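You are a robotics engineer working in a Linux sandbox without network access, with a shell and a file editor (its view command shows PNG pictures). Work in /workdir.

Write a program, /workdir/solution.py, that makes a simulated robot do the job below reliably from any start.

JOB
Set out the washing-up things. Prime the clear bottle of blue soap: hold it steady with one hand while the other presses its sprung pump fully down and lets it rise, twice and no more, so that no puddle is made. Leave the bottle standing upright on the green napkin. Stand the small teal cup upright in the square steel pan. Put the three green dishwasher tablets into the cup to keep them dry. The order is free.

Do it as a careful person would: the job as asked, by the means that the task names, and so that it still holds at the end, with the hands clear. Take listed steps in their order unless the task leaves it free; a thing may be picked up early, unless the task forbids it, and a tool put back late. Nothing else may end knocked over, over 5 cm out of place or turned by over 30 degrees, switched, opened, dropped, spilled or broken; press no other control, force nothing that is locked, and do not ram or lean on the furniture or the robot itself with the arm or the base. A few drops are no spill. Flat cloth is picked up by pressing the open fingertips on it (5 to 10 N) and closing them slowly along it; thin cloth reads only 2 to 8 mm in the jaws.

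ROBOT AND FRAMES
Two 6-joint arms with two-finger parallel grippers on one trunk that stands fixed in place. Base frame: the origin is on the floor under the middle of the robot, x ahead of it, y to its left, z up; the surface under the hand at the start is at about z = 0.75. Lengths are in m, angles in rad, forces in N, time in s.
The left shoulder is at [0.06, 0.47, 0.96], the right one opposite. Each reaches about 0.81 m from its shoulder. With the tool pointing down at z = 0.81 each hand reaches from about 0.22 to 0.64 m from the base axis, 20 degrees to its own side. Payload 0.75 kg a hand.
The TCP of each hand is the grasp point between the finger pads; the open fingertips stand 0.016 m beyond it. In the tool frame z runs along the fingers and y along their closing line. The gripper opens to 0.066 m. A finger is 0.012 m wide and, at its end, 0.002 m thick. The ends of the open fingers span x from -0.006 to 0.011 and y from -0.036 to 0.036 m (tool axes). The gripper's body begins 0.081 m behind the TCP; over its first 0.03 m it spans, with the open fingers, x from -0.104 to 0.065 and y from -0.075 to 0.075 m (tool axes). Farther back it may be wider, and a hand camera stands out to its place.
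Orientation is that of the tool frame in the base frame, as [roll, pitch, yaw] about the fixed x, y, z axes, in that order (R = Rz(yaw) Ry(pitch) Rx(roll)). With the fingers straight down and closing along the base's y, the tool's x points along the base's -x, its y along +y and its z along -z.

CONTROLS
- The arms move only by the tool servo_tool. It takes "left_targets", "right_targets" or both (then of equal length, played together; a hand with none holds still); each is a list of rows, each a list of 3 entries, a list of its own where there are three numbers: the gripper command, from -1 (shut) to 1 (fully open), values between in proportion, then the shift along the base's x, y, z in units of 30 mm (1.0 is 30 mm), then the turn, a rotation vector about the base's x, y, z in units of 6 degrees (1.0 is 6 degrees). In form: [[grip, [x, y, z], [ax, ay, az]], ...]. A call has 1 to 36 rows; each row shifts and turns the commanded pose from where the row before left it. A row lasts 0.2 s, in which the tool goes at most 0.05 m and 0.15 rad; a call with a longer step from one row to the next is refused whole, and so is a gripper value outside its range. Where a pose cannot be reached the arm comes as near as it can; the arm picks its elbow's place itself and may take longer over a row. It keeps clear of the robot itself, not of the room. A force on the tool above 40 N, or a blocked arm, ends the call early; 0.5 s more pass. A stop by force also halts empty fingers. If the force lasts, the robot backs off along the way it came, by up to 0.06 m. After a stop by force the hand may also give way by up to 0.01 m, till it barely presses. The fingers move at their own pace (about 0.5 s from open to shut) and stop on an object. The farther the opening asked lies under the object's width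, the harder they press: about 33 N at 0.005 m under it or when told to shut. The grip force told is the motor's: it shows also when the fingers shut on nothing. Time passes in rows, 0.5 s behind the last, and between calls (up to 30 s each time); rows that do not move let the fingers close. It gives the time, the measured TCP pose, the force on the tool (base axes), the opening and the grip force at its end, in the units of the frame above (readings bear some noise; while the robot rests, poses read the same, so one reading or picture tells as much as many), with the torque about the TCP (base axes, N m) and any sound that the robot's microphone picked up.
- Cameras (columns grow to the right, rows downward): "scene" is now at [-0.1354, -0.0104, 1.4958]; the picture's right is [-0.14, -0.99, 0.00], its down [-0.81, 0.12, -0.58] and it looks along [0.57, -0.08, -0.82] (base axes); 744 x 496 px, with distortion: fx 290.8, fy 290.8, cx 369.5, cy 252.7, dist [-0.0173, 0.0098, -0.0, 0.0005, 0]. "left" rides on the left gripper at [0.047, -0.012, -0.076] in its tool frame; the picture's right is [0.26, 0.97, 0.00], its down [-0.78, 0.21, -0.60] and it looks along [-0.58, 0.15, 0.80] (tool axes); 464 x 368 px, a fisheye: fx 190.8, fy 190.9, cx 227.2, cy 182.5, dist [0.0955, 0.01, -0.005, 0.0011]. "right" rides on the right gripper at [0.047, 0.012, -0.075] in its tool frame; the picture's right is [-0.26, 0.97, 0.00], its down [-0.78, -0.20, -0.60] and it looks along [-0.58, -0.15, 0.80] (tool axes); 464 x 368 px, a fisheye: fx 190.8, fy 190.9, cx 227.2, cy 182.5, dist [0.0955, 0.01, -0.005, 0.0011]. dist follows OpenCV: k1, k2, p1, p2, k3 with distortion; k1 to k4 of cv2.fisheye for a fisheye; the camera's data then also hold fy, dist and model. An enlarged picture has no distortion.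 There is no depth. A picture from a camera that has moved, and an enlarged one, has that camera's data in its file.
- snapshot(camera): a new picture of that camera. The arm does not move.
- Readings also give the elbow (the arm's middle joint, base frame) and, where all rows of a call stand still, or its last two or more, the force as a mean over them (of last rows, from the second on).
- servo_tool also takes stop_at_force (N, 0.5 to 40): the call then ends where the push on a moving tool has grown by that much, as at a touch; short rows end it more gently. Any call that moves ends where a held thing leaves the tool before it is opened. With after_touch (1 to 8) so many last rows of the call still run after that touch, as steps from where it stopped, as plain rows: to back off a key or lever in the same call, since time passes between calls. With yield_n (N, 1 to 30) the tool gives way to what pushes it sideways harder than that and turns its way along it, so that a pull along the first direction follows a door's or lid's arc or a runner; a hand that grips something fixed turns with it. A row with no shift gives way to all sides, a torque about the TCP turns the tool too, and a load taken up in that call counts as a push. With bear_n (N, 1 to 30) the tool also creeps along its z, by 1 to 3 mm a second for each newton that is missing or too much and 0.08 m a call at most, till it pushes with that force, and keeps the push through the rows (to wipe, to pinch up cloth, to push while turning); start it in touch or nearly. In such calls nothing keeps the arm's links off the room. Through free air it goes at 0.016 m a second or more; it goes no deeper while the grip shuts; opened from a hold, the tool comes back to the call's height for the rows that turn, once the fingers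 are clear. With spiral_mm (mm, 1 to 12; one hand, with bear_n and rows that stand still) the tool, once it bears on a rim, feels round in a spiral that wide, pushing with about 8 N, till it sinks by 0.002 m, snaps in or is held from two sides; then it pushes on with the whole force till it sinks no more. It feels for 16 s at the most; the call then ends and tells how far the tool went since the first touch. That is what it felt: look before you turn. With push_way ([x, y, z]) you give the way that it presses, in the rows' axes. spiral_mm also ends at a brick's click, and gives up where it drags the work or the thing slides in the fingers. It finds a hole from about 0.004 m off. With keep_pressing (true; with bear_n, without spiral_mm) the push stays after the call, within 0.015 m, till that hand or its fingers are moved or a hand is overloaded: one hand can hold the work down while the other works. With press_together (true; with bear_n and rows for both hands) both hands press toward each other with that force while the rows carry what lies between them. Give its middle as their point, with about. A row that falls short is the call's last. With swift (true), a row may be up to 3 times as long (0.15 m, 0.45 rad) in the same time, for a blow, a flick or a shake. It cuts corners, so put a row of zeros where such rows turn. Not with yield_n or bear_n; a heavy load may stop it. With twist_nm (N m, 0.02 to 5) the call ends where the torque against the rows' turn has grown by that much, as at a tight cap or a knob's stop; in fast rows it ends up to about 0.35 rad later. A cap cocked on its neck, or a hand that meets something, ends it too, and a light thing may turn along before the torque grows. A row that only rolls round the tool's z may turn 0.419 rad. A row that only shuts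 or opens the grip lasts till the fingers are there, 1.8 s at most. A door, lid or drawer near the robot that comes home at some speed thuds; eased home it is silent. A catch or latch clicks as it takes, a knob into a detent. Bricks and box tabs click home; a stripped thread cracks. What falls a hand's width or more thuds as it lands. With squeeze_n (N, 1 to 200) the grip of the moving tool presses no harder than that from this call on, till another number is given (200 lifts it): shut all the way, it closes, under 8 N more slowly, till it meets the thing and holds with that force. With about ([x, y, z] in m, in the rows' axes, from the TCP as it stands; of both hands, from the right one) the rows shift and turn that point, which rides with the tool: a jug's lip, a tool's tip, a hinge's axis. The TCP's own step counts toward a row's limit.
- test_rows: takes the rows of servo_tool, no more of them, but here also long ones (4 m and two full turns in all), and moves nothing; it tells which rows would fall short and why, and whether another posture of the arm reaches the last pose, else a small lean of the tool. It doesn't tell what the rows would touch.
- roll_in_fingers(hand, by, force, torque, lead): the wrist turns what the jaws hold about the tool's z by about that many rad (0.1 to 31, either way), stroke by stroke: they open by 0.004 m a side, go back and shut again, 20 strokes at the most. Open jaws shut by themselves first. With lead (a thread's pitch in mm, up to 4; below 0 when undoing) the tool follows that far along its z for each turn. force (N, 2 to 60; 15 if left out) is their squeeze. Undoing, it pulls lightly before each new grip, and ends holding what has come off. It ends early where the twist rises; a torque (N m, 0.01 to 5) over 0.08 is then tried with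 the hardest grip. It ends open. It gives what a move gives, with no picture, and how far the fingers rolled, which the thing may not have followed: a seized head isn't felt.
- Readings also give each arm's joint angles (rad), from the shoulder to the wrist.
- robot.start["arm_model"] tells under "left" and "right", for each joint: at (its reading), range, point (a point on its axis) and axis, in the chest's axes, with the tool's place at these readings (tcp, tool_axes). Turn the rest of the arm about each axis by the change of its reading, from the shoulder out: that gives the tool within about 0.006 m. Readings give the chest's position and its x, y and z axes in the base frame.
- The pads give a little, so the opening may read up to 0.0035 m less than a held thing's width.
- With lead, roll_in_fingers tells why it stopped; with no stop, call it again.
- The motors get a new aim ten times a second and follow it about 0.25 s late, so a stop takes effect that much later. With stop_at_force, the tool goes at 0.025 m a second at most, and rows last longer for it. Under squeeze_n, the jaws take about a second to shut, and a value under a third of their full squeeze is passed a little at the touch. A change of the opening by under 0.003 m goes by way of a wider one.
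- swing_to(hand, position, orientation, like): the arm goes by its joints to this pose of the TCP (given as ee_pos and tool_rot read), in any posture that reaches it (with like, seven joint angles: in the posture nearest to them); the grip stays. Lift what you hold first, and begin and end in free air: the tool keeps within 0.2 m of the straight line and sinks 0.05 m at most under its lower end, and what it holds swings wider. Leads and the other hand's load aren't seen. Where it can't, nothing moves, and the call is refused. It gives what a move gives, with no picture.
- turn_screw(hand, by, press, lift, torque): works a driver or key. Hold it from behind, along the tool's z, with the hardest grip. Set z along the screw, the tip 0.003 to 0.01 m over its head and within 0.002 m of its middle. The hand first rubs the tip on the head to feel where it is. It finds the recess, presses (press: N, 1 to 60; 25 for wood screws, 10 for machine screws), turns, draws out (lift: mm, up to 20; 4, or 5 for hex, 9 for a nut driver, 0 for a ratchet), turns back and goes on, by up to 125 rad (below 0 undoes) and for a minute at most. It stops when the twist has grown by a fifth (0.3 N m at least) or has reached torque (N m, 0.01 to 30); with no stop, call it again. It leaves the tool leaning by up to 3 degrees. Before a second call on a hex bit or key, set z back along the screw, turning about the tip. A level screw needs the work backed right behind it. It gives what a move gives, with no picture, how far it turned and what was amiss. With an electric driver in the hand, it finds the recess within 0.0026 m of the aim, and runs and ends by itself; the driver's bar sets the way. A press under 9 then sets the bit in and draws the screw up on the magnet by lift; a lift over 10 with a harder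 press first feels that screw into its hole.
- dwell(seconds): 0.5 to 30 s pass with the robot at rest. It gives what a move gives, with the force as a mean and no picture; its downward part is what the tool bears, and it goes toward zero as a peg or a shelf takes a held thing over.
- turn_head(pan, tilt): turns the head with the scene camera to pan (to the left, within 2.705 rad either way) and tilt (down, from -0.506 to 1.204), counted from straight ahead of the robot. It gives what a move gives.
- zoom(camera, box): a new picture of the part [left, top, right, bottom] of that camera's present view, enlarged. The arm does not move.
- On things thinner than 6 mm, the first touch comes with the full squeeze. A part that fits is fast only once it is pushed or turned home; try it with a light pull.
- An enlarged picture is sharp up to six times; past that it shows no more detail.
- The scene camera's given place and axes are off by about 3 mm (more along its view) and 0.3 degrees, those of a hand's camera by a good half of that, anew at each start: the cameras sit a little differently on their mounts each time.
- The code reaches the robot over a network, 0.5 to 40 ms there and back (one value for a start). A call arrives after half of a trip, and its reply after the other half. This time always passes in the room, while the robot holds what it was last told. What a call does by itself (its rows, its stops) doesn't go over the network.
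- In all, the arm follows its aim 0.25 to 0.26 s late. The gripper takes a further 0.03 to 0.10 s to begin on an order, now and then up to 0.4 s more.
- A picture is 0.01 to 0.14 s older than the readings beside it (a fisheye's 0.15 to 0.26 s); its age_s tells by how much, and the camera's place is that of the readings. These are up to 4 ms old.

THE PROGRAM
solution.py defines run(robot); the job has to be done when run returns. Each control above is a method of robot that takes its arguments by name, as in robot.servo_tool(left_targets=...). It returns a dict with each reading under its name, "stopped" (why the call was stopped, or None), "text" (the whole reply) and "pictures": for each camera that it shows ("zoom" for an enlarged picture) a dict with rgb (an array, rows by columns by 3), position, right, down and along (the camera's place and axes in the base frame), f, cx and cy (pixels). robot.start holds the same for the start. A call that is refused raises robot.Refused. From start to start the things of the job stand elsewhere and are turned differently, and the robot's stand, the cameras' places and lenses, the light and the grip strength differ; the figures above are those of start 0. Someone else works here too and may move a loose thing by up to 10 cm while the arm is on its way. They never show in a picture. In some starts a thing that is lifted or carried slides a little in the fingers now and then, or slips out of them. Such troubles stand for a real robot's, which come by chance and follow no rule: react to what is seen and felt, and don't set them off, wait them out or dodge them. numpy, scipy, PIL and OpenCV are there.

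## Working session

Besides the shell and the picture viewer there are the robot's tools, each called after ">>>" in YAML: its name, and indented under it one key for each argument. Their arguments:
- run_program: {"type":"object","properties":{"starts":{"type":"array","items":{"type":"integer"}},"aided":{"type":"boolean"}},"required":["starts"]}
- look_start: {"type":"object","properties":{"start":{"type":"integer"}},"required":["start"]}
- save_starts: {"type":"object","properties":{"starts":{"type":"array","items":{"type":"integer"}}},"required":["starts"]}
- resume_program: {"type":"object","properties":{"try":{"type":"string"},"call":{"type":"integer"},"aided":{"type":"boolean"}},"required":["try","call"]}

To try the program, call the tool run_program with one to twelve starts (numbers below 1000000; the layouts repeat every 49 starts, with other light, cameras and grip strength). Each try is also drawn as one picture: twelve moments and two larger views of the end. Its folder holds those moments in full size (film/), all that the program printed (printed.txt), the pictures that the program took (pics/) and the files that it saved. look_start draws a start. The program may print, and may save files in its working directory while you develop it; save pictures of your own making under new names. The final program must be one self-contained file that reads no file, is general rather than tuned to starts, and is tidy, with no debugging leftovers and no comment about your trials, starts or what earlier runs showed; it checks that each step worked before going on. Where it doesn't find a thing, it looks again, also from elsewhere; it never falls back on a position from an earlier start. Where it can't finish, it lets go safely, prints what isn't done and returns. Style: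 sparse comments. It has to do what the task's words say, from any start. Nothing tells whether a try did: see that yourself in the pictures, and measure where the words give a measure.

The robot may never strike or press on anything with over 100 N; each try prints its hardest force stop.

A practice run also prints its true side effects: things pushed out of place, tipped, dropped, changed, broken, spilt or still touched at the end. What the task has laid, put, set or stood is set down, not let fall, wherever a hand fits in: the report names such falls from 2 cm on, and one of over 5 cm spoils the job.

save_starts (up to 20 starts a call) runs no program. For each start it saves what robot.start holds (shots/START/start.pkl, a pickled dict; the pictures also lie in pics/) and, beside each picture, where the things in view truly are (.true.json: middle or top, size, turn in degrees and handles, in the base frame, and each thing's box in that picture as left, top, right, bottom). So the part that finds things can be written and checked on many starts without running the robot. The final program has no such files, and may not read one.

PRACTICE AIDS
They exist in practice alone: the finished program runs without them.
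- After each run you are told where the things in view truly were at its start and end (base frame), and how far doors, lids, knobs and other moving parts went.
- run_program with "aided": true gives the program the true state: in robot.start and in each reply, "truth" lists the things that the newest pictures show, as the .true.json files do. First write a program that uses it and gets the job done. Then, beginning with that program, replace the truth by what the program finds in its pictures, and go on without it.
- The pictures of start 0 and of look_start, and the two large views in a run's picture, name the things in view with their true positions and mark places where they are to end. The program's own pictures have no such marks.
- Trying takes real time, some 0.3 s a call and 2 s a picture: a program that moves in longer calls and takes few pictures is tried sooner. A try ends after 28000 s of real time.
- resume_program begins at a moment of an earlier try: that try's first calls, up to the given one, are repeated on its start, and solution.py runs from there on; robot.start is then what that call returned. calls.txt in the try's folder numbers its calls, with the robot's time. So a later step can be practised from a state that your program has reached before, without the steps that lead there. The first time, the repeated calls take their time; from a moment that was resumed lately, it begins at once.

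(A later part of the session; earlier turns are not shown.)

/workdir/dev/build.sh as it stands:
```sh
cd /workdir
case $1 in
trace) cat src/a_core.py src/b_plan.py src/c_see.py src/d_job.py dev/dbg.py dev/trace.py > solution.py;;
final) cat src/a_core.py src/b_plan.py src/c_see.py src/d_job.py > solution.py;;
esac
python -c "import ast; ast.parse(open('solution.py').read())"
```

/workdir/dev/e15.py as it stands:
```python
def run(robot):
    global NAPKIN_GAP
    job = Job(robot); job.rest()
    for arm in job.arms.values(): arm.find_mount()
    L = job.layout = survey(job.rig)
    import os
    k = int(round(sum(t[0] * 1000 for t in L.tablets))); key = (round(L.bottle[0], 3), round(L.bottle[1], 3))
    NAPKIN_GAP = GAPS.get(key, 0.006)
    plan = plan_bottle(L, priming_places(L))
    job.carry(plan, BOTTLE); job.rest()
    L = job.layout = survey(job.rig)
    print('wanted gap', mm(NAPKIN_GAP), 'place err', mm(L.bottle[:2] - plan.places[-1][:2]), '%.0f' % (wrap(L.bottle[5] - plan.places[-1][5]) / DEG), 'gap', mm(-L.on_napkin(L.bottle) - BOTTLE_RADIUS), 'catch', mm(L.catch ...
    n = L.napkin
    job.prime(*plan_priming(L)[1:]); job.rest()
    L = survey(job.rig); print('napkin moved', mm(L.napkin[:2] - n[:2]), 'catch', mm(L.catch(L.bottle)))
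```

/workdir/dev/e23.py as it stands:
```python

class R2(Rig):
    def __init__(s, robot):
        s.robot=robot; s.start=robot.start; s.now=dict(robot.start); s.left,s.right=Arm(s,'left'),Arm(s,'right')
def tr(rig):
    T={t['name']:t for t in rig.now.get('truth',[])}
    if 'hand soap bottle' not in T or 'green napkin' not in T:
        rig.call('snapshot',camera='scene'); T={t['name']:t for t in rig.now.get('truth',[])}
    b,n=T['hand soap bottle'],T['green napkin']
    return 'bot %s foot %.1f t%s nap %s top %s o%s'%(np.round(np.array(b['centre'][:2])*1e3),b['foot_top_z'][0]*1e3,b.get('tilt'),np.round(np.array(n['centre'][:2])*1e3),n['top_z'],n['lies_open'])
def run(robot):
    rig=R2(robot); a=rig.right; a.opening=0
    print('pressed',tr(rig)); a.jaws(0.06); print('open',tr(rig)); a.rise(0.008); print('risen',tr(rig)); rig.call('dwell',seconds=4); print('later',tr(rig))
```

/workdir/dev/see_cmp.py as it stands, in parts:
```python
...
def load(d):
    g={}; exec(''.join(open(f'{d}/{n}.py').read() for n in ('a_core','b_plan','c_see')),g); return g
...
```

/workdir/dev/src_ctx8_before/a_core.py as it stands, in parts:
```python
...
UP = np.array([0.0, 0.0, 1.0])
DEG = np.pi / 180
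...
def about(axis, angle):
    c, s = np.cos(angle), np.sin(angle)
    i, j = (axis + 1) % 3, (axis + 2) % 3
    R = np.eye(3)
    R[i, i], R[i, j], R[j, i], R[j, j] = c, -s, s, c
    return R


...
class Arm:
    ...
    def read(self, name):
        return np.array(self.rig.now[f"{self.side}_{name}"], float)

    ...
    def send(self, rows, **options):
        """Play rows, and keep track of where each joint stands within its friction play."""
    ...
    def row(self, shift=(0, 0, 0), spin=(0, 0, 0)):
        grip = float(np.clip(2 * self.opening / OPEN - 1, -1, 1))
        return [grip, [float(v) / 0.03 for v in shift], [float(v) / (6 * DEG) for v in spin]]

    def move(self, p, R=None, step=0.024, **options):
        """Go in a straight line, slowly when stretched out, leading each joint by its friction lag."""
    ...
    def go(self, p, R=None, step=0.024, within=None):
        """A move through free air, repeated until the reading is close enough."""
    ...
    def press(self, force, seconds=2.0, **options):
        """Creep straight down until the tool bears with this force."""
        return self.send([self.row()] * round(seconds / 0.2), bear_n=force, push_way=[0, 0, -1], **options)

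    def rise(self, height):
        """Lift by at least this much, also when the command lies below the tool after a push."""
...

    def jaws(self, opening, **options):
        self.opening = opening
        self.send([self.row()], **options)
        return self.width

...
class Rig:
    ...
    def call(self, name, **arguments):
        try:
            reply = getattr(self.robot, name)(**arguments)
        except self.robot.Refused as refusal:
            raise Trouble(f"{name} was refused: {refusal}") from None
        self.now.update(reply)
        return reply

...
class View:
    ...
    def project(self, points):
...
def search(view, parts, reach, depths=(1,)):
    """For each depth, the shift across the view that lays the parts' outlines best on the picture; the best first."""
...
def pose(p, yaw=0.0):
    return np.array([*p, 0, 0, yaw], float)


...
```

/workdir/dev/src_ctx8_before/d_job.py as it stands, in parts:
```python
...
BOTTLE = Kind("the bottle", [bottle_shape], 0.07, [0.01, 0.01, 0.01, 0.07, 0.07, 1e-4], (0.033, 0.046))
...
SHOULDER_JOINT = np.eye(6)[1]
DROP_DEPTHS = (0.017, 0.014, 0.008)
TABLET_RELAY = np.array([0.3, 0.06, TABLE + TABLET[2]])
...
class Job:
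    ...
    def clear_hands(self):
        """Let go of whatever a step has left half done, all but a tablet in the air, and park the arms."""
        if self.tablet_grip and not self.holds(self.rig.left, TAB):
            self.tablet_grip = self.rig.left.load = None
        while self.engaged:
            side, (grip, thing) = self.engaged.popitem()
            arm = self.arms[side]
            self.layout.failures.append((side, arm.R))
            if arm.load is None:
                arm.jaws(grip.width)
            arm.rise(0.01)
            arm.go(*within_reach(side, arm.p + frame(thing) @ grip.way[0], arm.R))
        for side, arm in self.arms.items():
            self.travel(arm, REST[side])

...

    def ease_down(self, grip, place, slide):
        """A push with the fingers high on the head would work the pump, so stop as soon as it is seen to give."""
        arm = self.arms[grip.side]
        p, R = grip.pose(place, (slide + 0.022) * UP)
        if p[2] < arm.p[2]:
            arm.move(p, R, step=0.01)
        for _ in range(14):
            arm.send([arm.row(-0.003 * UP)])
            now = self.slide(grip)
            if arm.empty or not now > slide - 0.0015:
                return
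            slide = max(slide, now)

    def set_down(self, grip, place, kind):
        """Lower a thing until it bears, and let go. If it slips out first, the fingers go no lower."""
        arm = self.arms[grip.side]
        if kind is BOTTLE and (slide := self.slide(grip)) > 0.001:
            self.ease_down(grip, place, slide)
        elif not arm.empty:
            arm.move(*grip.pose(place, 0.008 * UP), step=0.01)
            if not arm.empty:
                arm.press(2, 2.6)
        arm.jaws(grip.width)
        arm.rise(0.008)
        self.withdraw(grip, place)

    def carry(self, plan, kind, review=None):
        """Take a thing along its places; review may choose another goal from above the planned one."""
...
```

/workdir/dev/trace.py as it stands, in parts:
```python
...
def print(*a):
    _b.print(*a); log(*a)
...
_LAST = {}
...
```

>>> resume_program:
  try: "057_start3066"
  call: 119
  aided: true

```text
start 3066: the program ran to its end; ended at 141 s after 4 calls; force stops 0; side effects: hand soap pump is still touched; picture: runs/060_start3066/film.png
truly, at the start (base frame, m): hand soap bottle middle [0.484, 0.02, 0.828], turned 165.0 degrees; hand soap pump middle [0.485, 0.024, 0.928], slid to -0.0 (shut 0.0, open 0.013); green napkin middle [0.57, -0.21, 0.75], its own corners [[0.697, -0.041, 0.75], [0.4, -0.083, 0.75], [0.442, -0.379, 0.75], [0.739, -0.338, 0.75]], 100% lying open; brush cup middle [0.45, 0.3, 0.788], turned 180.0 degrees; cakepan top [0.6, 0.19, 0.754], turned -180.0 degrees; dishwasher tablet middle [0.394, 0.18, 0.758], turned -166.0 degrees; dishwasher tablet middle [0.299, 0.062, 0.758], turned 90.0 degrees; dishwasher tablet middle [0.401, 0.049, 0.758], turned 56.0 degrees; bunch of keys middle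 [0.45, -0.23, 0.754], turned -150.0 degrees
truly, at the end (base frame, m): hand soap bottle middle [0.565, -0.198, 0.829], turned 92.0 degrees; hand soap pump middle [0.569, -0.199, 0.929], slid to -0.0 (shut 0.0, open 0.013); green napkin middle [0.578, -0.227, 0.751], its own corners [[0.686, -0.073, 0.75], [0.461, -0.092, 0.75], [0.44, -0.376, 0.75], [0.737, -0.338, 0.75]], 85% lying open; brush cup middle [0.45, 0.3, 0.788], turned 180.0 degrees; cakepan top [0.6, 0.19, 0.754], turned -180.0 degrees; dishwasher tablet middle [0.394, 0.18, 0.758], turned -166.0 degrees; dishwasher tablet middle [0.299, 0.062, 0.758], turned 90.0 degrees; dishwasher tablet middle [0.401, 0.049, 0.758], turned 56.0 degrees; bunch of keys middle [0.461, -0.231, 0.754], turned -154.0 degrees; cork coaster middle [0.85, -0.17, 0.753], turned -180.0 degrees; orange middle [0.834, 0.021, 0.793], turned -180.0 degrees; fruit bowl middle [0.87, 0.01, 0.788], turned -180.0 degrees; apple middle [0.906, 0.003, 0.793], turned 178.0 degrees; cake pan middle [0.6, 0.19, 0.772], turned -180.0 degrees; fork middle [0.98, -0.23, 0.756], turned 0.0 degrees
truly, parts that move: hand soap pump slides from 0 (shut) to 13 (open) mm: -0 at the start, -0 to -0 on the way, -0 at the end
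pressed bot [ 566. -201.] foot 750.0 t2 nap [ 578. -227.] top 0.767 o0.85
open bot [ 565. -198.] foot 750.0 t0 nap [ 578. -227.] top 0.765 o0.85
risen bot [ 565. -198.] foot 750.0 t0 nap [ 578. -227.] top 0.765 o0.85
later bot [ 565. -198.] foot 750.0 t0 nap [ 578. -227.] top 0.765 o0.85
```

>>> resume_program:
  try: "057_start3059"
  call: 144
  aided: true

```text
start 3059: the program ran to its end; ended at 167 s after 3 calls; force stops 0; side effects: hand soap tipped; picture: runs/061_start3059/film.png
truly, at the start (base frame, m): hand soap bottle middle [0.483, -0.035, 0.828], turned -89.0 degrees; hand soap pump middle [0.479, -0.035, 0.928], slid to -0.0 (shut 0.0, open 0.013); green napkin middle [0.52, -0.26, 0.75], its own corners [[0.647, -0.091, 0.75], [0.35, -0.133, 0.75], [0.392, -0.429, 0.75], [0.689, -0.388, 0.75]], 100% lying open; brush cup middle [0.4, 0.25, 0.788], turned 180.0 degrees; cakepan top [0.55, 0.14, 0.754], turned -180.0 degrees; dishwasher tablet middle [0.363, 0.14, 0.758], turned 86.0 degrees; dishwasher tablet middle [0.333, 0.066, 0.758], turned 32.0 degrees; dishwasher tablet middle [0.389, 0.025, 0.758], turned 169.0 degrees; bunch of keys middle [0.4, -0.28, 0.754], turned -150.0 degrees
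truly, at the end (base frame, m): hand soap bottle middle [0.339, -0.022, 0.789], turned -4.0 degrees; hand soap pump middle [0.329, -0.122, 0.787], slid to -0.0 (shut 0.0, open 0.013); green napkin middle [0.524, -0.266, 0.751], its own corners [[0.652, -0.112, 0.75], [0.38, -0.128, 0.75], [0.39, -0.419, 0.75], [0.673, -0.396, 0.75]], 92% lying open; brush cup middle [0.4, 0.25, 0.788], turned 180.0 degrees; cakepan top [0.549, 0.15, 0.754], turned 176.0 degrees; dishwasher tablet middle [0.363, 0.14, 0.758], turned 86.0 degrees; dishwasher tablet middle [0.325, 0.076, 0.758], turned 20.0 degrees; dishwasher tablet middle [0.29, 0.026, 0.758], turned 177.0 degrees; bunch of keys middle [0.412, -0.275, 0.754], turned -149.0 degrees; cork coaster middle [0.8, -0.22, 0.753], turned -180.0 degrees; orange middle [0.784, -0.029, 0.793], turned -180.0 degrees; fruit bowl middle [0.82, -0.04, 0.788], turned -180.0 degrees; apple middle [0.856, -0.047, 0.793], turned 178.0 degrees; cake pan middle [0.549, 0.15, 0.772], turned 176.0 degrees; fork middle [0.93, -0.28, 0.756], turned 0.0 degrees
truly, parts that move: hand soap pump slides from 0 (shut) to 13 (open) mm: -0 at the start, -0 to 13 on the way, -0 at the end
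pressed bot [ 521. -258.] foot 750.0 t0 nap [ 519. -260.] top 0.757 o1.0
open bot [ 520. -258.] foot 750.0 t0 nap [ 519. -260.] top 0.757 o1.0
risen bot [412. -27.] foot 739.0 t90 nap [ 524. -266.] top 0.77 o0.92
later bot [339. -22.] foot 735.0 t90 nap [ 524. -266.] top 0.77 o0.92
```

>>> resume_program:
  try: "057_start3063"
  call: 143
  aided: true

```text
start 3063: the program ran to its end; ended at 174 s after 4 calls; force stops 0; side effects: none; picture: runs/062_start3063/film.png
truly, at the start (base frame, m): hand soap bottle middle [0.431, 0.033, 0.828], turned -92.0 degrees; hand soap pump middle [0.427, 0.033, 0.928], slid to -0.0 (shut 0.0, open 0.013); green napkin middle [0.52, -0.21, 0.75], its own corners [[0.647, -0.041, 0.75], [0.35, -0.083, 0.75], [0.392, -0.38, 0.75], [0.689, -0.338, 0.75]], 100% lying open; brush cup middle [0.4, 0.3, 0.788], turned 180.0 degrees; cakepan top [0.55, 0.19, 0.754], turned 180.0 degrees; dishwasher tablet middle [0.33, 0.093, 0.758], turned -27.0 degrees; dishwasher tablet middle [0.26, 0.143, 0.758], turned -127.0 degrees; dishwasher tablet middle [0.345, 0.166, 0.758], turned 82.0 degrees; bunch of keys middle [0.4, -0.23, 0.754], turned -150.0 degrees; cake pan middle [0.55, 0.19, 0.772], turned 180.0 degrees
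truly, at the end (base frame, m): hand soap bottle middle [0.51, -0.202, 0.829], turned 9.0 degrees; hand soap pump middle [0.511, -0.206, 0.929], slid to -0.0 (shut 0.0, open 0.013); green napkin middle [0.521, -0.2, 0.75], its own corners [[0.646, -0.042, 0.75], [0.351, -0.084, 0.75], [0.414, -0.352, 0.75], [0.675, -0.336, 0.75]], 94% lying open; brush cup middle [0.4, 0.3, 0.788], turned 180.0 degrees; cakepan top [0.55, 0.19, 0.754], turned 180.0 degrees; dishwasher tablet middle [0.33, 0.093, 0.758], turned -27.0 degrees; dishwasher tablet middle [0.26, 0.143, 0.758], turned -127.0 degrees; dishwasher tablet middle [0.345, 0.166, 0.758], turned 82.0 degrees; bunch of keys middle [0.409, -0.224, 0.754], turned -152.0 degrees; cork coaster middle [0.8, -0.17, 0.753], turned 180.0 degrees; orange middle [0.784, 0.021, 0.793], turned -180.0 degrees; fruit bowl middle [0.82, 0.01, 0.788], turned 180.0 degrees; apple middle [0.856, 0.003, 0.793], turned 178.0 degrees; cake pan middle [0.55, 0.19, 0.772], turned 180.0 degrees
truly, parts that move: hand soap pump slides from 0 (shut) to 13 (open) mm: -0 at the start, -0 to 13 on the way, -0 at the end
pressed bot [ 515. -202.] foot 750.0 t1 nap [ 520. -210.] top 0.753 o1.0
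open bot [ 515. -201.] foot 750.0 t0 nap [ 520. -210.] top 0.753 o1.0
risen bot [ 510. -202.] foot 750.0 t0 nap [ 521. -200.] top 0.753 o0.94
later bot [ 510. -202.] foot 750.0 t0 nap [ 521. -200.] top 0.753 o0.94
```

>>> resume_program:
  try: "057_start3069"
  call: 112
  aided: true

```text
start 3069: the program ran to its end; ended at 133 s after 4 calls; force stops 0; side effects: none; picture: runs/063_start3069/film.png
truly, at the start (base frame, m): hand soap bottle middle [0.469, -0.045, 0.828], turned -98.0 degrees; hand soap pump middle [0.465, -0.045, 0.928], slid to -0.0 (shut 0.0, open 0.013); green napkin middle [0.57, -0.26, 0.75], its own corners [[0.697, -0.091, 0.75], [0.4, -0.133, 0.75], [0.442, -0.43, 0.75], [0.739, -0.388, 0.75]], 100% lying open; brush cup middle [0.45, 0.25, 0.788], turned 180.0 degrees; cakepan top [0.6, 0.14, 0.754], turned 180.0 degrees; dishwasher tablet middle [0.409, 0.135, 0.758], turned -169.0 degrees; dishwasher tablet middle [0.321, 0.049, 0.758], turned 51.0 degrees; dishwasher tablet middle [0.339, 0.102, 0.758], turned -18.0 degrees; bunch of keys middle [0.45, -0.28, 0.754], turned -150.0 degrees
truly, at the end (base frame, m): hand soap bottle middle [0.58, -0.244, 0.829], turned -34.0 degrees; hand soap pump middle [0.578, -0.247, 0.929], slid to -0.0 (shut 0.0, open 0.013); green napkin middle [0.57, -0.26, 0.75], its own corners [[0.697, -0.091, 0.75], [0.401, -0.134, 0.75], [0.442, -0.429, 0.75], [0.739, -0.388, 0.75]], 100% lying open; brush cup middle [0.45, 0.25, 0.788], turned 180.0 degrees; cakepan top [0.6, 0.14, 0.754], turned 180.0 degrees; dishwasher tablet middle [0.409, 0.135, 0.758], turned -169.0 degrees; dishwasher tablet middle [0.321, 0.049, 0.758], turned 51.0 degrees; dishwasher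 tablet middle [0.339, 0.102, 0.758], turned -18.0 degrees; bunch of keys middle [0.45, -0.28, 0.754], turned -150.0 degrees; cork coaster middle [0.85, -0.22, 0.753], turned 180.0 degrees; orange middle [0.834, -0.029, 0.793], turned -180.0 degrees; fruit bowl middle [0.87, -0.04, 0.788], turned 180.0 degrees; apple middle [0.906, -0.047, 0.793], turned 178.0 degrees; cake pan middle [0.6, 0.14, 0.772], turned 180.0 degrees
truly, parts that move: hand soap pump slides from 0 (shut) to 13 (open) mm: -0 at the start, -0 to 13 on the way, -0 at the end
pressed bot [ 579. -252.] foot 749.0 t8 nap [ 569. -260.] top 0.753 o1.0
open bot [ 580. -244.] foot 750.0 t0 nap [ 570. -260.] top 0.753 o1.0
risen bot [ 580. -244.] foot 750.0 t0 nap [ 570. -260.] top 0.753 o1.0
later bot [ 580. -244.] foot 750.0 t0 nap [ 570. -260.] top 0.753 o1.0
```

```bash
cd /workdir; python - <<'E'
s=open('dev/e23.py').read()
s=s[:s.index("    print('pressed'")]
s+='''    last=[None]
    def mark(tag):
        t=tr(rig)
        if t!=last[0]: print(tag,'%.1f'%rig.now['time'],t,np.round(a.p*1e3,1))
        last[0]=t
    mark('pressed'); a.jaws(0.06); mark('open')
    for i in range(8): rig.call('dwell',seconds=0.5); mark('wait')
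    for i in range(6): a.send([a.row(0.004*UP)]); mark('rise')
    for i in range(4): rig.call('dwell',seconds=0.5); mark('wait')
'''
open('dev/e24.py','w').write(s)
E
cat src/a_core.py dev/e24.py > solution.py
```

```text
(no output)
```

>>> resume_program:
  try: "057_start3059"
  call: 144
  aided: true

```text
start 3059: the program ran to its end; ended at 178 s after 19 calls; force stops 0; side effects: none; picture: runs/064_start3059/film.png
truly, at the start (base frame, m): hand soap bottle middle [0.483, -0.035, 0.828], turned -89.0 degrees; hand soap pump middle [0.479, -0.035, 0.928], slid to -0.0 (shut 0.0, open 0.013); green napkin middle [0.52, -0.26, 0.75], its own corners [[0.647, -0.091, 0.75], [0.35, -0.133, 0.75], [0.392, -0.429, 0.75], [0.689, -0.388, 0.75]], 100% lying open; brush cup middle [0.4, 0.25, 0.788], turned 180.0 degrees; cakepan top [0.55, 0.14, 0.754], turned -180.0 degrees; dishwasher tablet middle [0.363, 0.14, 0.758], turned 86.0 degrees; dishwasher tablet middle [0.333, 0.066, 0.758], turned 32.0 degrees; dishwasher tablet middle [0.389, 0.025, 0.758], turned 169.0 degrees; bunch of keys middle [0.4, -0.28, 0.754], turned -150.0 degrees
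truly, at the end (base frame, m): hand soap bottle middle [0.522, -0.252, 0.829], turned 6.0 degrees; hand soap pump middle [0.522, -0.257, 0.929], slid to -0.0 (shut 0.0, open 0.013); green napkin middle [0.523, -0.255, 0.752], its own corners [[0.646, -0.101, 0.75], [0.368, -0.134, 0.75], [0.392, -0.402, 0.75], [0.679, -0.377, 0.75]], 89% lying open; brush cup middle [0.4, 0.25, 0.788], turned 180.0 degrees; cakepan top [0.55, 0.14, 0.754], turned -180.0 degrees; dishwasher tablet middle [0.363, 0.14, 0.758], turned 86.0 degrees; dishwasher tablet middle [0.333, 0.066, 0.758], turned 32.0 degrees; dishwasher tablet middle [0.389, 0.025, 0.758], turned 169.0 degrees; bunch of keys middle [0.412, -0.273, 0.754], turned -151.0 degrees; cork coaster middle [0.8, -0.22, 0.753], turned -180.0 degrees; orange middle [0.784, -0.029, 0.793], turned -180.0 degrees; fruit bowl middle [0.82, -0.04, 0.788], turned -180.0 degrees; apple middle [0.856, -0.047, 0.793], turned 178.0 degrees; cake pan middle [0.55, 0.14, 0.772], turned -180.0 degrees; fork middle [0.93, -0.28, 0.756], turned 0.0 degrees
truly, parts that move: hand soap pump slides from 0 (shut) to 13 (open) mm: -0 at the start, -0 to 0.5 on the way, -0 at the end
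pressed 160.6 bot [ 521. -258.] foot 750.0 t0 nap [ 519. -260.] top 0.757 o1.0 [ 520.8 -253.4  924.7]
open 161.5 bot [ 520. -258.] foot 750.0 t0 nap [ 519. -260.] top 0.757 o1.0 [ 520.8 -253.5  924.6]
wait 164.5 bot [ 521. -252.] foot 750.0 t0 nap [ 521. -263.] top 0.773 o0.96 [ 520.6 -252.7  925.1]
rise 170.3 bot [ 522. -252.] foot 750.0 t0 nap [ 523. -255.] top 0.774 o0.89 [ 519.2 -253.8  925.2]
```

>>> resume_program:
  try: "057_start3063"
  call: 143
  aided: true

```text
start 3063: the program ran to its end; ended at 184 s after 19 calls; force stops 1, the hardest at 40 N; side effects: none; picture: runs/065_start3063/film.png
truly, at the start (base frame, m): hand soap bottle middle [0.431, 0.033, 0.828], turned -92.0 degrees; hand soap pump middle [0.427, 0.033, 0.928], slid to -0.0 (shut 0.0, open 0.013); green napkin middle [0.52, -0.21, 0.75], its own corners [[0.647, -0.041, 0.75], [0.35, -0.083, 0.75], [0.392, -0.38, 0.75], [0.689, -0.338, 0.75]], 100% lying open; brush cup middle [0.4, 0.3, 0.788], turned 180.0 degrees; cakepan top [0.55, 0.19, 0.754], turned 180.0 degrees; dishwasher tablet middle [0.33, 0.093, 0.758], turned -27.0 degrees; dishwasher tablet middle [0.26, 0.143, 0.758], turned -127.0 degrees; dishwasher tablet middle [0.345, 0.166, 0.758], turned 82.0 degrees; bunch of keys middle [0.4, -0.23, 0.754], turned -150.0 degrees; cake pan middle [0.55, 0.19, 0.772], turned 180.0 degrees
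truly, at the end (base frame, m): hand soap bottle middle [0.518, -0.202, 0.829], turned -12.0 degrees; hand soap pump middle [0.517, -0.206, 0.929], slid to -0.0 (shut 0.0, open 0.013); green napkin middle [0.511, -0.196, 0.751], its own corners [[0.643, -0.043, 0.75], [0.352, -0.086, 0.75], [0.412, -0.363, 0.75], [0.64, -0.322, 0.75]], 87% lying open; brush cup middle [0.4, 0.3, 0.788], turned 180.0 degrees; cakepan top [0.55, 0.19, 0.754], turned 180.0 degrees; dishwasher tablet middle [0.33, 0.093, 0.758], turned -27.0 degrees; dishwasher tablet middle [0.26, 0.143, 0.758], turned -127.0 degrees; dishwasher tablet middle [0.345, 0.166, 0.758], turned 82.0 degrees; bunch of keys middle [0.406, -0.229, 0.754], turned -152.0 degrees; cork coaster middle [0.8, -0.17, 0.753], turned 180.0 degrees; orange middle [0.784, 0.021, 0.793], turned -180.0 degrees; fruit bowl middle [0.82, 0.01, 0.788], turned 180.0 degrees; apple middle [0.856, 0.003, 0.793], turned 178.0 degrees; cake pan middle [0.55, 0.19, 0.772], turned 180.0 degrees
truly, parts that move: hand soap pump slides from 0 (shut) to 13 (open) mm: -0 at the start, -0 to -0 on the way, -0 at the end
pressed 166.6 bot [ 515. -202.] foot 750.0 t1 nap [ 520. -210.] top 0.753 o1.0 [ 515.2 -198.8  927.3]
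open 167.5 bot [ 515. -201.] foot 750.0 t0 nap [ 520. -210.] top 0.753 o1.0 [ 515.6 -197.5  926.9]
wait 168.5 bot [ 514. -201.] foot 750.0 t0 nap [ 516. -208.] top 0.753 o1.0 [ 515.6 -197.5  926.7]
wait 169.6 bot [ 518. -199.] foot 750.0 t0 nap [ 514. -207.] top 0.756 o0.99 [ 515.7 -197.4  927.1]
wait 171.6 bot [ 524. -194.] foot 750.0 t0 nap [ 514. -205.] top 0.757 o0.98 [ 516.4 -198.1  927.1]
wait 173.2 bot [ 518. -202.] foot 750.0 t0 nap [ 511. -196.] top 0.762 o0.87 [ 516.1 -197.8  927.3]
```

```bash
cd /workdir; cat > dev/t17.py <<'E'
import sys,pickle,glob,numpy as np,cv2,re
g={}; exec(''.join(open(f'/workdir/src/{n}.py').read() for n in ('a_core','b_plan','c_see')),g); globals().update(g)
ims=[]
for f,c in (('057_start3066/s061.pkl',(0.572,-0.2)),('057_start3059/s073.pkl',(0.524,-0.261))):
    p,_=pickle.load(open('/workdir/runs/'+f,'rb')); v=View(p)
    u=np.linspace(0.17,-0.17,560); X,Y=np.meshgrid(u,u,indexing='ij')
    P=np.stack([X,Y,0*X],-1).reshape(-1,3)@about(2,8*DEG).T+[*c,0.751]
    ims.append(cv2.remap(v.rgb[:,:,::-1],np.float32(v.project(P).reshape(560,560,2)),None,cv2.INTER_CUBIC))
cv2.imwrite('/workdir/dev/v.png',np.clip(np.hstack(ims),0,255).astype(np.uint8))
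E
python dev/t17.py
```

```text
(no output)
```

View /workdir/dev/v.png

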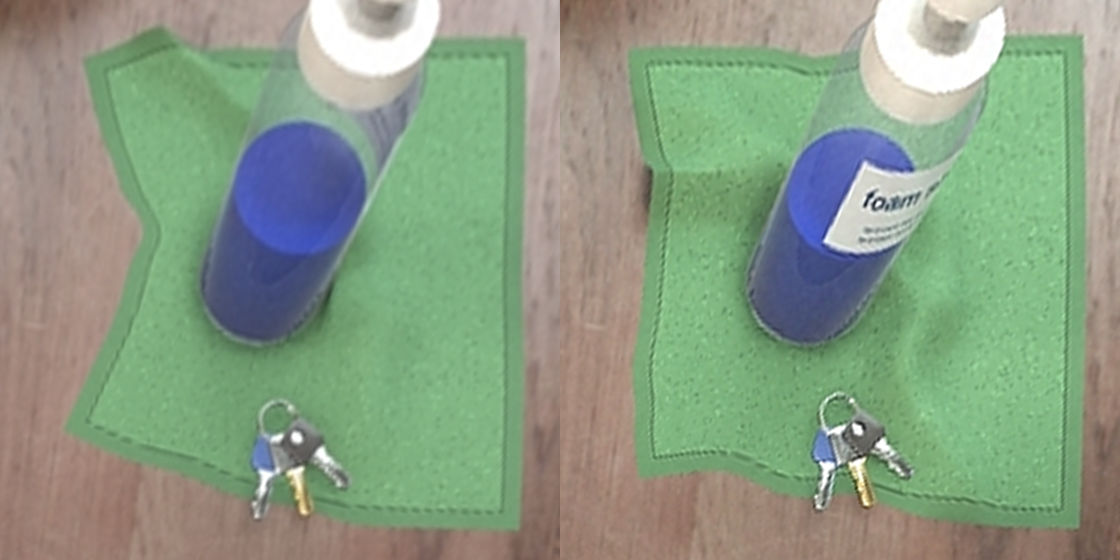

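```bash
cd /workdir; python - <<'E'
s=open('dev/e23.py').read()
s=s[:s.index("    print('pressed'")]
s+='''    import os
    rng=np.random.default_rng(int.from_bytes(os.urandom(4),'big'))
    def foot():
        tr(rig); return [t for t in rig.now['truth'] if t['name']=='hand soap bottle'][0]['foot_top_z'][0]
    rig.call('dwell',seconds=0.5)
    a.move(a.p+[*rng.uniform(-0.006,0.006,2),0.762-foot()],step=0.01)
    for _ in range(12):
        if foot()<=0.7565: break
        a.send([a.row(-0.0025*UP)])
    last=[None]
    def mark(tag):
        t=tr(rig)
        if t!=last[0]: print(tag,t)
        last[0]=t
    mark('low'); a.jaws(0.06); mark('open'); a.rise(0.008); a.move(a.p+0.03*UP); mark('risen'); rig.call('dwell',seconds=4); mark('later')
'''
open('dev/e25.py','w').write(s)
E
cat src/a_core.py dev/e25.py > solution.py
```

```text
(no output)
```

>>> resume_program:
  try: "057_start3059"
  call: 142
  aided: true

```text
start 3059: the program ran to its end; ended at 166 s after 6 calls; force stops 0; side effects: none; picture: runs/066_start3059/film.png
truly, at the start (base frame, m): hand soap bottle middle [0.483, -0.035, 0.828], turned -89.0 degrees; hand soap pump middle [0.479, -0.035, 0.928], slid to -0.0 (shut 0.0, open 0.013); green napkin middle [0.52, -0.26, 0.75], its own corners [[0.647, -0.091, 0.75], [0.35, -0.133, 0.75], [0.392, -0.429, 0.75], [0.689, -0.388, 0.75]], 100% lying open; brush cup middle [0.4, 0.25, 0.788], turned 180.0 degrees; cakepan top [0.55, 0.14, 0.754], turned -180.0 degrees; dishwasher tablet middle [0.363, 0.14, 0.758], turned 86.0 degrees; dishwasher tablet middle [0.333, 0.066, 0.758], turned 32.0 degrees; dishwasher tablet middle [0.389, 0.025, 0.758], turned 169.0 degrees; bunch of keys middle [0.4, -0.28, 0.754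], turned -150.0 degrees
truly, at the end (base frame, m): hand soap bottle middle [0.512, -0.247, 0.829], turned 13.0 degrees; hand soap pump middle [0.512, -0.251, 0.929], slid to -0.0 (shut 0.0, open 0.013); green napkin middle [0.52, -0.26, 0.75], its own corners [[0.647, -0.091, 0.75], [0.352, -0.133, 0.75], [0.392, -0.429, 0.75], [0.689, -0.388, 0.75]], 100% lying open; brush cup middle [0.4, 0.25, 0.788], turned 180.0 degrees; cakepan top [0.55, 0.14, 0.754], turned -180.0 degrees; dishwasher tablet middle [0.363, 0.14, 0.758], turned 86.0 degrees; dishwasher tablet middle [0.333, 0.066, 0.758], turned 32.0 degrees; dishwasher tablet middle [0.389, 0.025, 0.758], turned 169.0 degrees; bunch of keys middle [0.4, -0.28, 0.754], turned -150.0 degrees; cork coaster middle [0.8, -0.22, 0.753], turned -180.0 degrees; orange middle [0.784, -0.029, 0.793], turned -180.0 degrees; fruit bowl middle [0.82, -0.04, 0.788], turned -180.0 degrees; apple middle [0.856, -0.047, 0.793], turned 178.0 degrees; cake pan middle [0.55, 0.14, 0.772], turned -180.0 degrees
truly, parts that move: hand soap pump slides from 0 (shut) to 13 (open) mm: -0 at the start, -0 to 13 on the way, -0 at the end
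low bot [ 514. -250.] foot 753.0 t2 nap [ 520. -260.] top 0.757 o1.0
open bot [ 512. -247.] foot 750.0 t0 nap [ 520. -260.] top 0.757 o1.0
```

>>> resume_program:
  try: "057_start3059"
  call: 142
  aided: true

```text
start 3059: the program ran to its end; ended at 168 s after 9 calls; force stops 0; side effects: none; picture: runs/067_start3059/film.png
truly, at the start (base frame, m): hand soap bottle middle [0.483, -0.035, 0.828], turned -89.0 degrees; hand soap pump middle [0.479, -0.035, 0.928], slid to -0.0 (shut 0.0, open 0.013); green napkin middle [0.52, -0.26, 0.75], its own corners [[0.647, -0.091, 0.75], [0.35, -0.133, 0.75], [0.392, -0.429, 0.75], [0.689, -0.388, 0.75]], 100% lying open; brush cup middle [0.4, 0.25, 0.788], turned 180.0 degrees; cakepan top [0.55, 0.14, 0.754], turned -180.0 degrees; dishwasher tablet middle [0.363, 0.14, 0.758], turned 86.0 degrees; dishwasher tablet middle [0.333, 0.066, 0.758], turned 32.0 degrees; dishwasher tablet middle [0.389, 0.025, 0.758], turned 169.0 degrees; bunch of keys middle [0.4, -0.28, 0.754], turned -150.0 degrees
truly, at the end (base frame, m): hand soap bottle middle [0.513, -0.254, 0.829], turned 12.0 degrees; hand soap pump middle [0.514, -0.257, 0.929], slid to -0.0 (shut 0.0, open 0.013); green napkin middle [0.52, -0.26, 0.75], its own corners [[0.647, -0.091, 0.75], [0.352, -0.133, 0.75], [0.392, -0.429, 0.75], [0.689, -0.388, 0.75]], 100% lying open; brush cup middle [0.4, 0.25, 0.788], turned 180.0 degrees; cakepan top [0.55, 0.14, 0.754], turned -180.0 degrees; dishwasher tablet middle [0.363, 0.14, 0.758], turned 86.0 degrees; dishwasher tablet middle [0.333, 0.066, 0.758], turned 32.0 degrees; dishwasher tablet middle [0.389, 0.025, 0.758], turned 169.0 degrees; bunch of keys middle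 [0.4, -0.28, 0.754], turned -150.0 degrees; cork coaster middle [0.8, -0.22, 0.753], turned -180.0 degrees; orange middle [0.784, -0.029, 0.793], turned -180.0 degrees; fruit bowl middle [0.82, -0.04, 0.788], turned -180.0 degrees; apple middle [0.856, -0.047, 0.793], turned 178.0 degrees
truly, parts that move: hand soap pump slides from 0 (shut) to 13 (open) mm: -0 at the start, -0 to -0 on the way, -0 at the end
low bot [ 514. -256.] foot 754.0 t2 nap [ 520. -260.] top 0.757 o1.0
open bot [ 513. -254.] foot 750.0 t0 nap [ 520. -260.] top 0.757 o1.0
```

>>> resume_program:
  try: "057_start3059"
  call: 142
  aided: true

```text
start 3059: the program ran to its end; ended at 166 s after 6 calls; force stops 0; side effects: none; picture: runs/068_start3059/film.png
truly, at the start (base frame, m): hand soap bottle middle [0.483, -0.035, 0.828], turned -89.0 degrees; hand soap pump middle [0.479, -0.035, 0.928], slid to -0.0 (shut 0.0, open 0.013); green napkin middle [0.52, -0.26, 0.75], its own corners [[0.647, -0.091, 0.75], [0.35, -0.133, 0.75], [0.392, -0.429, 0.75], [0.689, -0.388, 0.75]], 100% lying open; brush cup middle [0.4, 0.25, 0.788], turned 180.0 degrees; cakepan top [0.55, 0.14, 0.754], turned -180.0 degrees; dishwasher tablet middle [0.363, 0.14, 0.758], turned 86.0 degrees; dishwasher tablet middle [0.333, 0.066, 0.758], turned 32.0 degrees; dishwasher tablet middle [0.389, 0.025, 0.758], turned 169.0 degrees; bunch of keys middle [0.4, -0.28, 0.754], turned -150.0 degrees
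truly, at the end (base frame, m): hand soap bottle middle [0.51, -0.249, 0.829], turned 12.0 degrees; hand soap pump middle [0.511, -0.253, 0.929], slid to -0.0 (shut 0.0, open 0.013); green napkin middle [0.52, -0.26, 0.75], its own corners [[0.647, -0.091, 0.75], [0.352, -0.133, 0.75], [0.392, -0.429, 0.75], [0.689, -0.388, 0.75]], 100% lying open; brush cup middle [0.4, 0.25, 0.788], turned 180.0 degrees; cakepan top [0.55, 0.14, 0.754], turned -180.0 degrees; dishwasher tablet middle [0.363, 0.14, 0.758], turned 86.0 degrees; dishwasher tablet middle [0.333, 0.066, 0.758], turned 32.0 degrees; dishwasher tablet middle [0.389, 0.025, 0.758], turned 169.0 degrees; bunch of keys middle [0.4, -0.28, 0.754], turned -150.0 degrees; cork coaster middle [0.8, -0.22, 0.753], turned -180.0 degrees; orange middle [0.784, -0.029, 0.793], turned -180.0 degrees; fruit bowl middle [0.82, -0.04, 0.788], turned -180.0 degrees; apple middle [0.856, -0.047, 0.793], turned 178.0 degrees
truly, parts that move: hand soap pump slides from 0 (shut) to 13 (open) mm: -0 at the start, -0 to -0 on the way, -0 at the end
low bot [ 512. -252.] foot 755.0 t2 nap [ 520. -260.] top 0.757 o1.0
open bot [ 510. -249.] foot 750.0 t0 nap [ 520. -260.] top 0.757 o1.0
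```

>>> resume_program:
  try: "057_start3063"
  call: 141
  aided: true

```text
start 3063: the program ran to its end; ended at 175 s after 10 calls; force stops 0; side effects: none; picture: runs/069_start3063/film.png
truly, at the start (base frame, m): hand soap bottle middle [0.431, 0.033, 0.828], turned -92.0 degrees; hand soap pump middle [0.427, 0.033, 0.928], slid to -0.0 (shut 0.0, open 0.013); green napkin middle [0.52, -0.21, 0.75], its own corners [[0.647, -0.041, 0.75], [0.35, -0.083, 0.75], [0.392, -0.38, 0.75], [0.689, -0.338, 0.75]], 100% lying open; brush cup middle [0.4, 0.3, 0.788], turned 180.0 degrees; cakepan top [0.55, 0.19, 0.754], turned 180.0 degrees; dishwasher tablet middle [0.33, 0.093, 0.758], turned -27.0 degrees; dishwasher tablet middle [0.26, 0.143, 0.758], turned -127.0 degrees; dishwasher tablet middle [0.345, 0.166, 0.758], turned 82.0 degrees; bunch of keys middle [0.4, -0.23, 0.754], turned -150.0 degrees; cake pan middle [0.55, 0.19, 0.772], turned 180.0 degrees
truly, at the end (base frame, m): hand soap bottle middle [0.519, -0.21, 0.829], turned 13.0 degrees; hand soap pump middle [0.519, -0.214, 0.929], slid to -0.0 (shut 0.0, open 0.013); green napkin middle [0.52, -0.21, 0.75], its own corners [[0.647, -0.041, 0.75], [0.35, -0.083, 0.75], [0.392, -0.379, 0.75], [0.689, -0.338, 0.75]], 100% lying open; brush cup middle [0.4, 0.3, 0.788], turned 180.0 degrees; cakepan top [0.55, 0.19, 0.754], turned 180.0 degrees; dishwasher tablet middle [0.33, 0.093, 0.758], turned -27.0 degrees; dishwasher tablet middle [0.26, 0.143, 0.758], turned -127.0 degrees; dishwasher tablet middle [0.345, 0.166, 0.758], turned 82.0 degrees; bunch of keys middle [0.4, -0.23, 0.754], turned -150.0 degrees; cork coaster middle [0.8, -0.17, 0.753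], turned 180.0 degrees; orange middle [0.784, 0.021, 0.793], turned -180.0 degrees; fruit bowl middle [0.82, 0.01, 0.788], turned 180.0 degrees; apple middle [0.856, 0.003, 0.793], turned 178.0 degrees
truly, parts that move: hand soap pump slides from 0 (shut) to 13 (open) mm: -0 at the start, -0 to 13 on the way, -0 at the end
low bot [ 519. -212.] foot 756.0 t1 nap [ 520. -210.] top 0.753 o1.0
open bot [ 519. -210.] foot 750.0 t0 nap [ 520. -210.] top 0.753 o1.0
```

>>> resume_program:
  try: "057_start3063"
  call: 141
  aided: true

```text
start 3063: the program ran to its end; ended at 173 s after 7 calls; force stops 0; side effects: none; picture: runs/070_start3063/film.png
truly, at the start (base frame, m): hand soap bottle middle [0.431, 0.033, 0.828], turned -92.0 degrees; hand soap pump middle [0.427, 0.033, 0.928], slid to -0.0 (shut 0.0, open 0.013); green napkin middle [0.52, -0.21, 0.75], its own corners [[0.647, -0.041, 0.75], [0.35, -0.083, 0.75], [0.392, -0.38, 0.75], [0.689, -0.338, 0.75]], 100% lying open; brush cup middle [0.4, 0.3, 0.788], turned 180.0 degrees; cakepan top [0.55, 0.19, 0.754], turned 180.0 degrees; dishwasher tablet middle [0.33, 0.093, 0.758], turned -27.0 degrees; dishwasher tablet middle [0.26, 0.143, 0.758], turned -127.0 degrees; dishwasher tablet middle [0.345, 0.166, 0.758], turned 82.0 degrees; bunch of keys middle [0.4, -0.23, 0.754], turned -150.0 degrees; cake pan middle [0.55, 0.19, 0.772], turned 180.0 degrees
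truly, at the end (base frame, m): hand soap bottle middle [0.516, -0.205, 0.829], turned 12.0 degrees; hand soap pump middle [0.517, -0.209, 0.929], slid to -0.0 (shut 0.0, open 0.013); green napkin middle [0.52, -0.21, 0.75], its own corners [[0.647, -0.041, 0.75], [0.35, -0.083, 0.75], [0.392, -0.379, 0.75], [0.689, -0.338, 0.75]], 100% lying open; brush cup middle [0.4, 0.3, 0.788], turned 180.0 degrees; cakepan top [0.55, 0.19, 0.754], turned 180.0 degrees; dishwasher tablet middle [0.33, 0.093, 0.758], turned -27.0 degrees; dishwasher tablet middle [0.26, 0.143, 0.758], turned -127.0 degrees; dishwasher tablet middle [0.345, 0.166, 0.758], turned 82.0 degrees; bunch of keys middle [0.4, -0.23, 0.754], turned -150.0 degrees; cork coaster middle [0.8, -0.17, 0.753], turned 180.0 degrees; orange middle [0.784, 0.021, 0.793], turned -180.0 degrees; fruit bowl middle [0.82, 0.01, 0.788], turned 180.0 degrees; apple middle [0.856, 0.003, 0.793], turned 178.0 degrees; cake pan middle [0.55, 0.19, 0.772], turned 180.0 degrees
truly, parts that move: hand soap pump slides from 0 (shut) to 13 (open) mm: -0 at the start, -0 to -0 on the way, -0 at the end
low bot [ 518. -206.] foot 753.0 t1 nap [ 520. -210.] top 0.753 o1.0
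open bot [ 516. -205.] foot 750.0 t0 nap [ 520. -210.] top 0.753 o1.0
```

>>> resume_program:
  try: "057_start3063"
  call: 141
  aided: true

```text
start 3063: the program ran to its end; ended at 175 s after 10 calls; force stops 0; side effects: none; picture: runs/071_start3063/film.png
truly, at the start (base frame, m): hand soap bottle middle [0.431, 0.033, 0.828], turned -92.0 degrees; hand soap pump middle [0.427, 0.033, 0.928], slid to -0.0 (shut 0.0, open 0.013); green napkin middle [0.52, -0.21, 0.75], its own corners [[0.647, -0.041, 0.75], [0.35, -0.083, 0.75], [0.392, -0.38, 0.75], [0.689, -0.338, 0.75]], 100% lying open; brush cup middle [0.4, 0.3, 0.788], turned 180.0 degrees; cakepan top [0.55, 0.19, 0.754], turned 180.0 degrees; dishwasher tablet middle [0.33, 0.093, 0.758], turned -27.0 degrees; dishwasher tablet middle [0.26, 0.143, 0.758], turned -127.0 degrees; dishwasher tablet middle [0.345, 0.166, 0.758], turned 82.0 degrees; bunch of keys middle [0.4, -0.23, 0.754], turned -150.0 degrees; cake pan middle [0.55, 0.19, 0.772], turned 180.0 degrees
truly, at the end (base frame, m): hand soap bottle middle [0.517, -0.208, 0.829], turned 8.0 degrees; hand soap pump middle [0.517, -0.212, 0.929], slid to -0.0 (shut 0.0, open 0.013); green napkin middle [0.519, -0.21, 0.75], its own corners [[0.647, -0.041, 0.75], [0.35, -0.083, 0.75], [0.392, -0.38, 0.75], [0.689, -0.338, 0.75]], 100% lying open; brush cup middle [0.4, 0.3, 0.788], turned 180.0 degrees; cakepan top [0.55, 0.19, 0.754], turned 180.0 degrees; dishwasher tablet middle [0.33, 0.093, 0.758], turned -27.0 degrees; dishwasher tablet middle [0.26, 0.143, 0.758], turned -127.0 degrees; dishwasher tablet middle [0.345, 0.166, 0.758], turned 82.0 degrees; bunch of keys middle [0.4, -0.23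, 0.754], turned -150.0 degrees; cork coaster middle [0.8, -0.17, 0.753], turned 180.0 degrees; orange middle [0.784, 0.021, 0.793], turned -180.0 degrees; fruit bowl middle [0.82, 0.01, 0.788], turned 180.0 degrees; apple middle [0.856, 0.003, 0.793], turned 178.0 degrees
truly, parts that move: hand soap pump slides from 0 (shut) to 13 (open) mm: -0 at the start, -0 to -0 on the way, -0 at the end
low bot [ 519. -211.] foot 756.0 t1 nap [ 520. -210.] top 0.753 o1.0
open bot [ 517. -208.] foot 750.0 t0 nap [ 519. -210.] top 0.753 o1.0
```

```bash
cd /workdir; cat > dev/t18.py <<'E'
import glob,re,numpy as np
POP='025_256 033_312 033_331 034_331 035_349 037_1017 037_1045 047_2015 047_2041 051_2084 057_3059 057_3061 057_3063 057_3066 057_3072'.split()
rows=[]
for f in sorted(glob.glob('/workdir/runs/0[2-5]*/trace.txt')):
    L=open(f).read().splitlines(); name=f[14:-10].replace('start','')
    pr=[i for i,l in enumerate(L) if l.startswith('PRIME')]
    idx=[i for i,l in enumerate(L) if l.startswith('CARRY') and 'the bottle' in l and pr and i>pr[-1]]
    if not idx: continue
    T='\n'.join(L[idx[-1]:]).split('SURVEY')[0]
    g=lambda k: re.search(r'\w %s.*? p \[(.*?)\] w (\S+) g (\S+) F \[(.*?)\]'%k,T)
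    v=lambda m,i: np.array(m.group(i).split(),float)
    p,s=g(r'press\['),g(r'jaws\[0.0\]'); fin=re.search(r'FINAL bot err \[(.*?)\] q \S+ pitch (\d+) stretch (\S+)',T); hv=re.findall(r'HOVER off \[(.*?)\] stretch (\S+)',T)
    if not(p and s and fin): continue
    sl=re.findall(r'SLIDE (\S+)',T)
    rows.append((name in POP,v(p,1)[2]-v(s,1)[2],v(p,4)[2],name,L[idx[-1]].split()[6],fin.group(2),fin.group(3),hv[-1][1] if hv else '',sl[-1] if sl else '',np.round(v(p,1)[:2]-v(s,1)[:2])))
d=np.array([r[1] for r in rows]); pop=np.array([r[0] for r in rows])
print(len(d),'mean %.1f sd %.1f'%(d.mean(),d.std()),'pop mean %.1f'%d[pop].mean(), 'F pop %.1f other %.1f'%(np.mean([r[2] for r in rows if r[0]]),np.mean([r[2] for r in rows if not r[0]])))
print(' '.join('%.1f%s'%(r[1],'*'*r[0]) for r in sorted(rows,key=lambda r:r[1])))
for r in sorted(rows,key=lambda r:r[1])[:3]+sorted(rows,key=lambda r:r[1])[-5:]: print(r[1:])
E
python dev/t18.py; for s in 3059 3063; do grep -E "jaws\[0.0\]|press\[2.0" runs/057_start$s/trace.txt | grep -E "^ r .* c1[2-4][0-9] " | cut -c1-70; done
```

```text
64 mean 1.2 sd 1.9 pop mean 1.6 F pop 4.6 other 5.1
-1.1* -0.9 -0.7 -0.7 -0.7 -0.6* -0.6 -0.5* -0.4 -0.3 -0.3 -0.3 -0.3* -0.2 -0.1 -0.1* 0.0 0.0 0.1 0.2 0.2 0.3* 0.4 0.4 0.4 0.5 0.5 0.5 0.5 0.5 0.7* 0.7 0.8* 0.8 0.9 0.9 0.9 1.0 1.0 1.1 1.4 1.4 1.4 1.4 1.4 1.4* 1.5 1.5 1.6 1.8* 1.8 1.8 1.8 2.0 2.4 2.5* 3.2* 3.2* 3.3 3.9 5.5* 7.0* 7.9 8.8
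(np.float64(-1.1000000000000227), np.float64(0.5), '057_3061', 'right', '79', '0.504', '0.532', '-6.5', array([ 129., -166.]))
(np.float64(-0.8999999999999773), np.float64(5.6), '037_1010', 'right', '59', '0.524', '0.523', '', array([ 139., -176.]))
(np.float64(-0.6999999999999318), np.float64(5.1), '025_271', 'right', '79', '0.423', '', '', array([204., -78.]))
(np.float64(3.900000000000091), np.float64(5.5), '057_3073', 'right', '71', '0.393', '0.518', '-5.5', array([199., -78.]))
(np.float64(5.5), np.float64(3.5), '037_1017', 'right', '62', '0.535', '0.535', '', array([ 131., -175.]))
(np.float64(7.0), np.float64(4.9), '051_2084', 'right', '72', '0.505', '0.526', '', array([ 154., -172.]))
(np.float64(7.899999999999977), np.float64(5.7), '057_3069', 'right', '71', '0.523', '0.523', '-0.4', array([ 131., -181.]))
(np.float64(8.800000000000068), np.float64(2.7), '035_380', 'right', '52', '0.514', '0.506', '', array([ 126., -175.]))
 r jaws[0.0] c134 p [396.8 -78.  924.1] w 37.6 g 33.4 F [1.3 1.  6.5] 
 r press[2.0, 2.6] c144 p [ 520.5 -253.3  924.8] w 37.6 g 32.8 F [-1.9
 r jaws[0.0] c132 p [392.4 -24.1 927.5] w 37.8 g 33.2 F [-1.  -1.9  5.
 r press[2.0, 2.6] c143 p [ 515.4 -198.7  927.2] w 37.8 g 33.2 F [1.2 
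```

```bash
cd /workdir; python - <<'E'
s=open('src/a_core.py').read()
old='''    def jaws(self, opening, **options):'''
new='''    def sink(self, z):
        """Come down to this height in short steps, so as not to pass it."""
        for _ in range(15):
            if self.p[2] < z + 0.001 or self.empty:
                return
            self.send([self.row(-0.002 * UP)])

    def jaws(self, opening, **options):'''
assert old in s
open('src/a_core.py','w').write(s.replace(old,new))
s=open('src/d_job.py').read()
old=s[s.index('    def ease_down('):s.index('        arm.jaws(grip.width)\n        arm.rise(0.008)')]
new='''    def set_down(self, grip, place, kind):
        """Lower a thing until it bears, and let go. If it slips out first, the fingers go no lower."""
        arm = self.arms[grip.side]
        slide = self.slide(grip) if kind is BOTTLE else np.nan
        if np.isfinite(slide):  # by the measured height, as a push could work the pump or ruck the napkin
            p, R = grip.pose(place, (slide + SAG) * UP)
            if arm.p[2] > p[2] + 0.006:
                arm.move(p + 0.006 * UP, R, step=0.01)
            arm.sink(p[2])
        elif not arm.empty:
            arm.move(*grip.pose(place, 0.008 * UP), step=0.01)
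            if not arm.empty:
                arm.press(2, 2.6)
'''
s=s.replace(old,new).replace("DROP_DEPTHS = ","SAG = 0.005\nDROP_DEPTHS = ",1)
open('src/d_job.py','w').write(s)
E
cat > dev/only_bottle.py <<'E'

_run0 = Job.run
def _run(self):
    self.presses = 2
    for k in (self.tablet_step, self.cup_step): self.tries_left[k] = 0
    self.undone = lambda: []
    _run0(self)
Job.run = _run
_sink0 = Arm.sink
def _sink(self, z):
    p0, n0 = self.p[2], _LAST['n']; _sink0(self, z)
    T = {t['name']: t for t in self.rig.now.get('truth', [])}
    b = T.get('hand soap bottle')
    if b: print('SINK from %.1f to %.1f in %d foot %.0f tilt %s' % ((p0 - z) * 1e3, (self.p[2] - z) * 1e3, _LAST['n'] - n0, b['foot_top_z'][0] * 1e3, b.get('tilt')), self.side, np.round(np.array(b['centre'][:2]) * 1e3))
Arm.sink = _sink
E
sh dev/build.sh trace; cat dev/only_bottle.py >> solution.py
```

```text
(no output)
```

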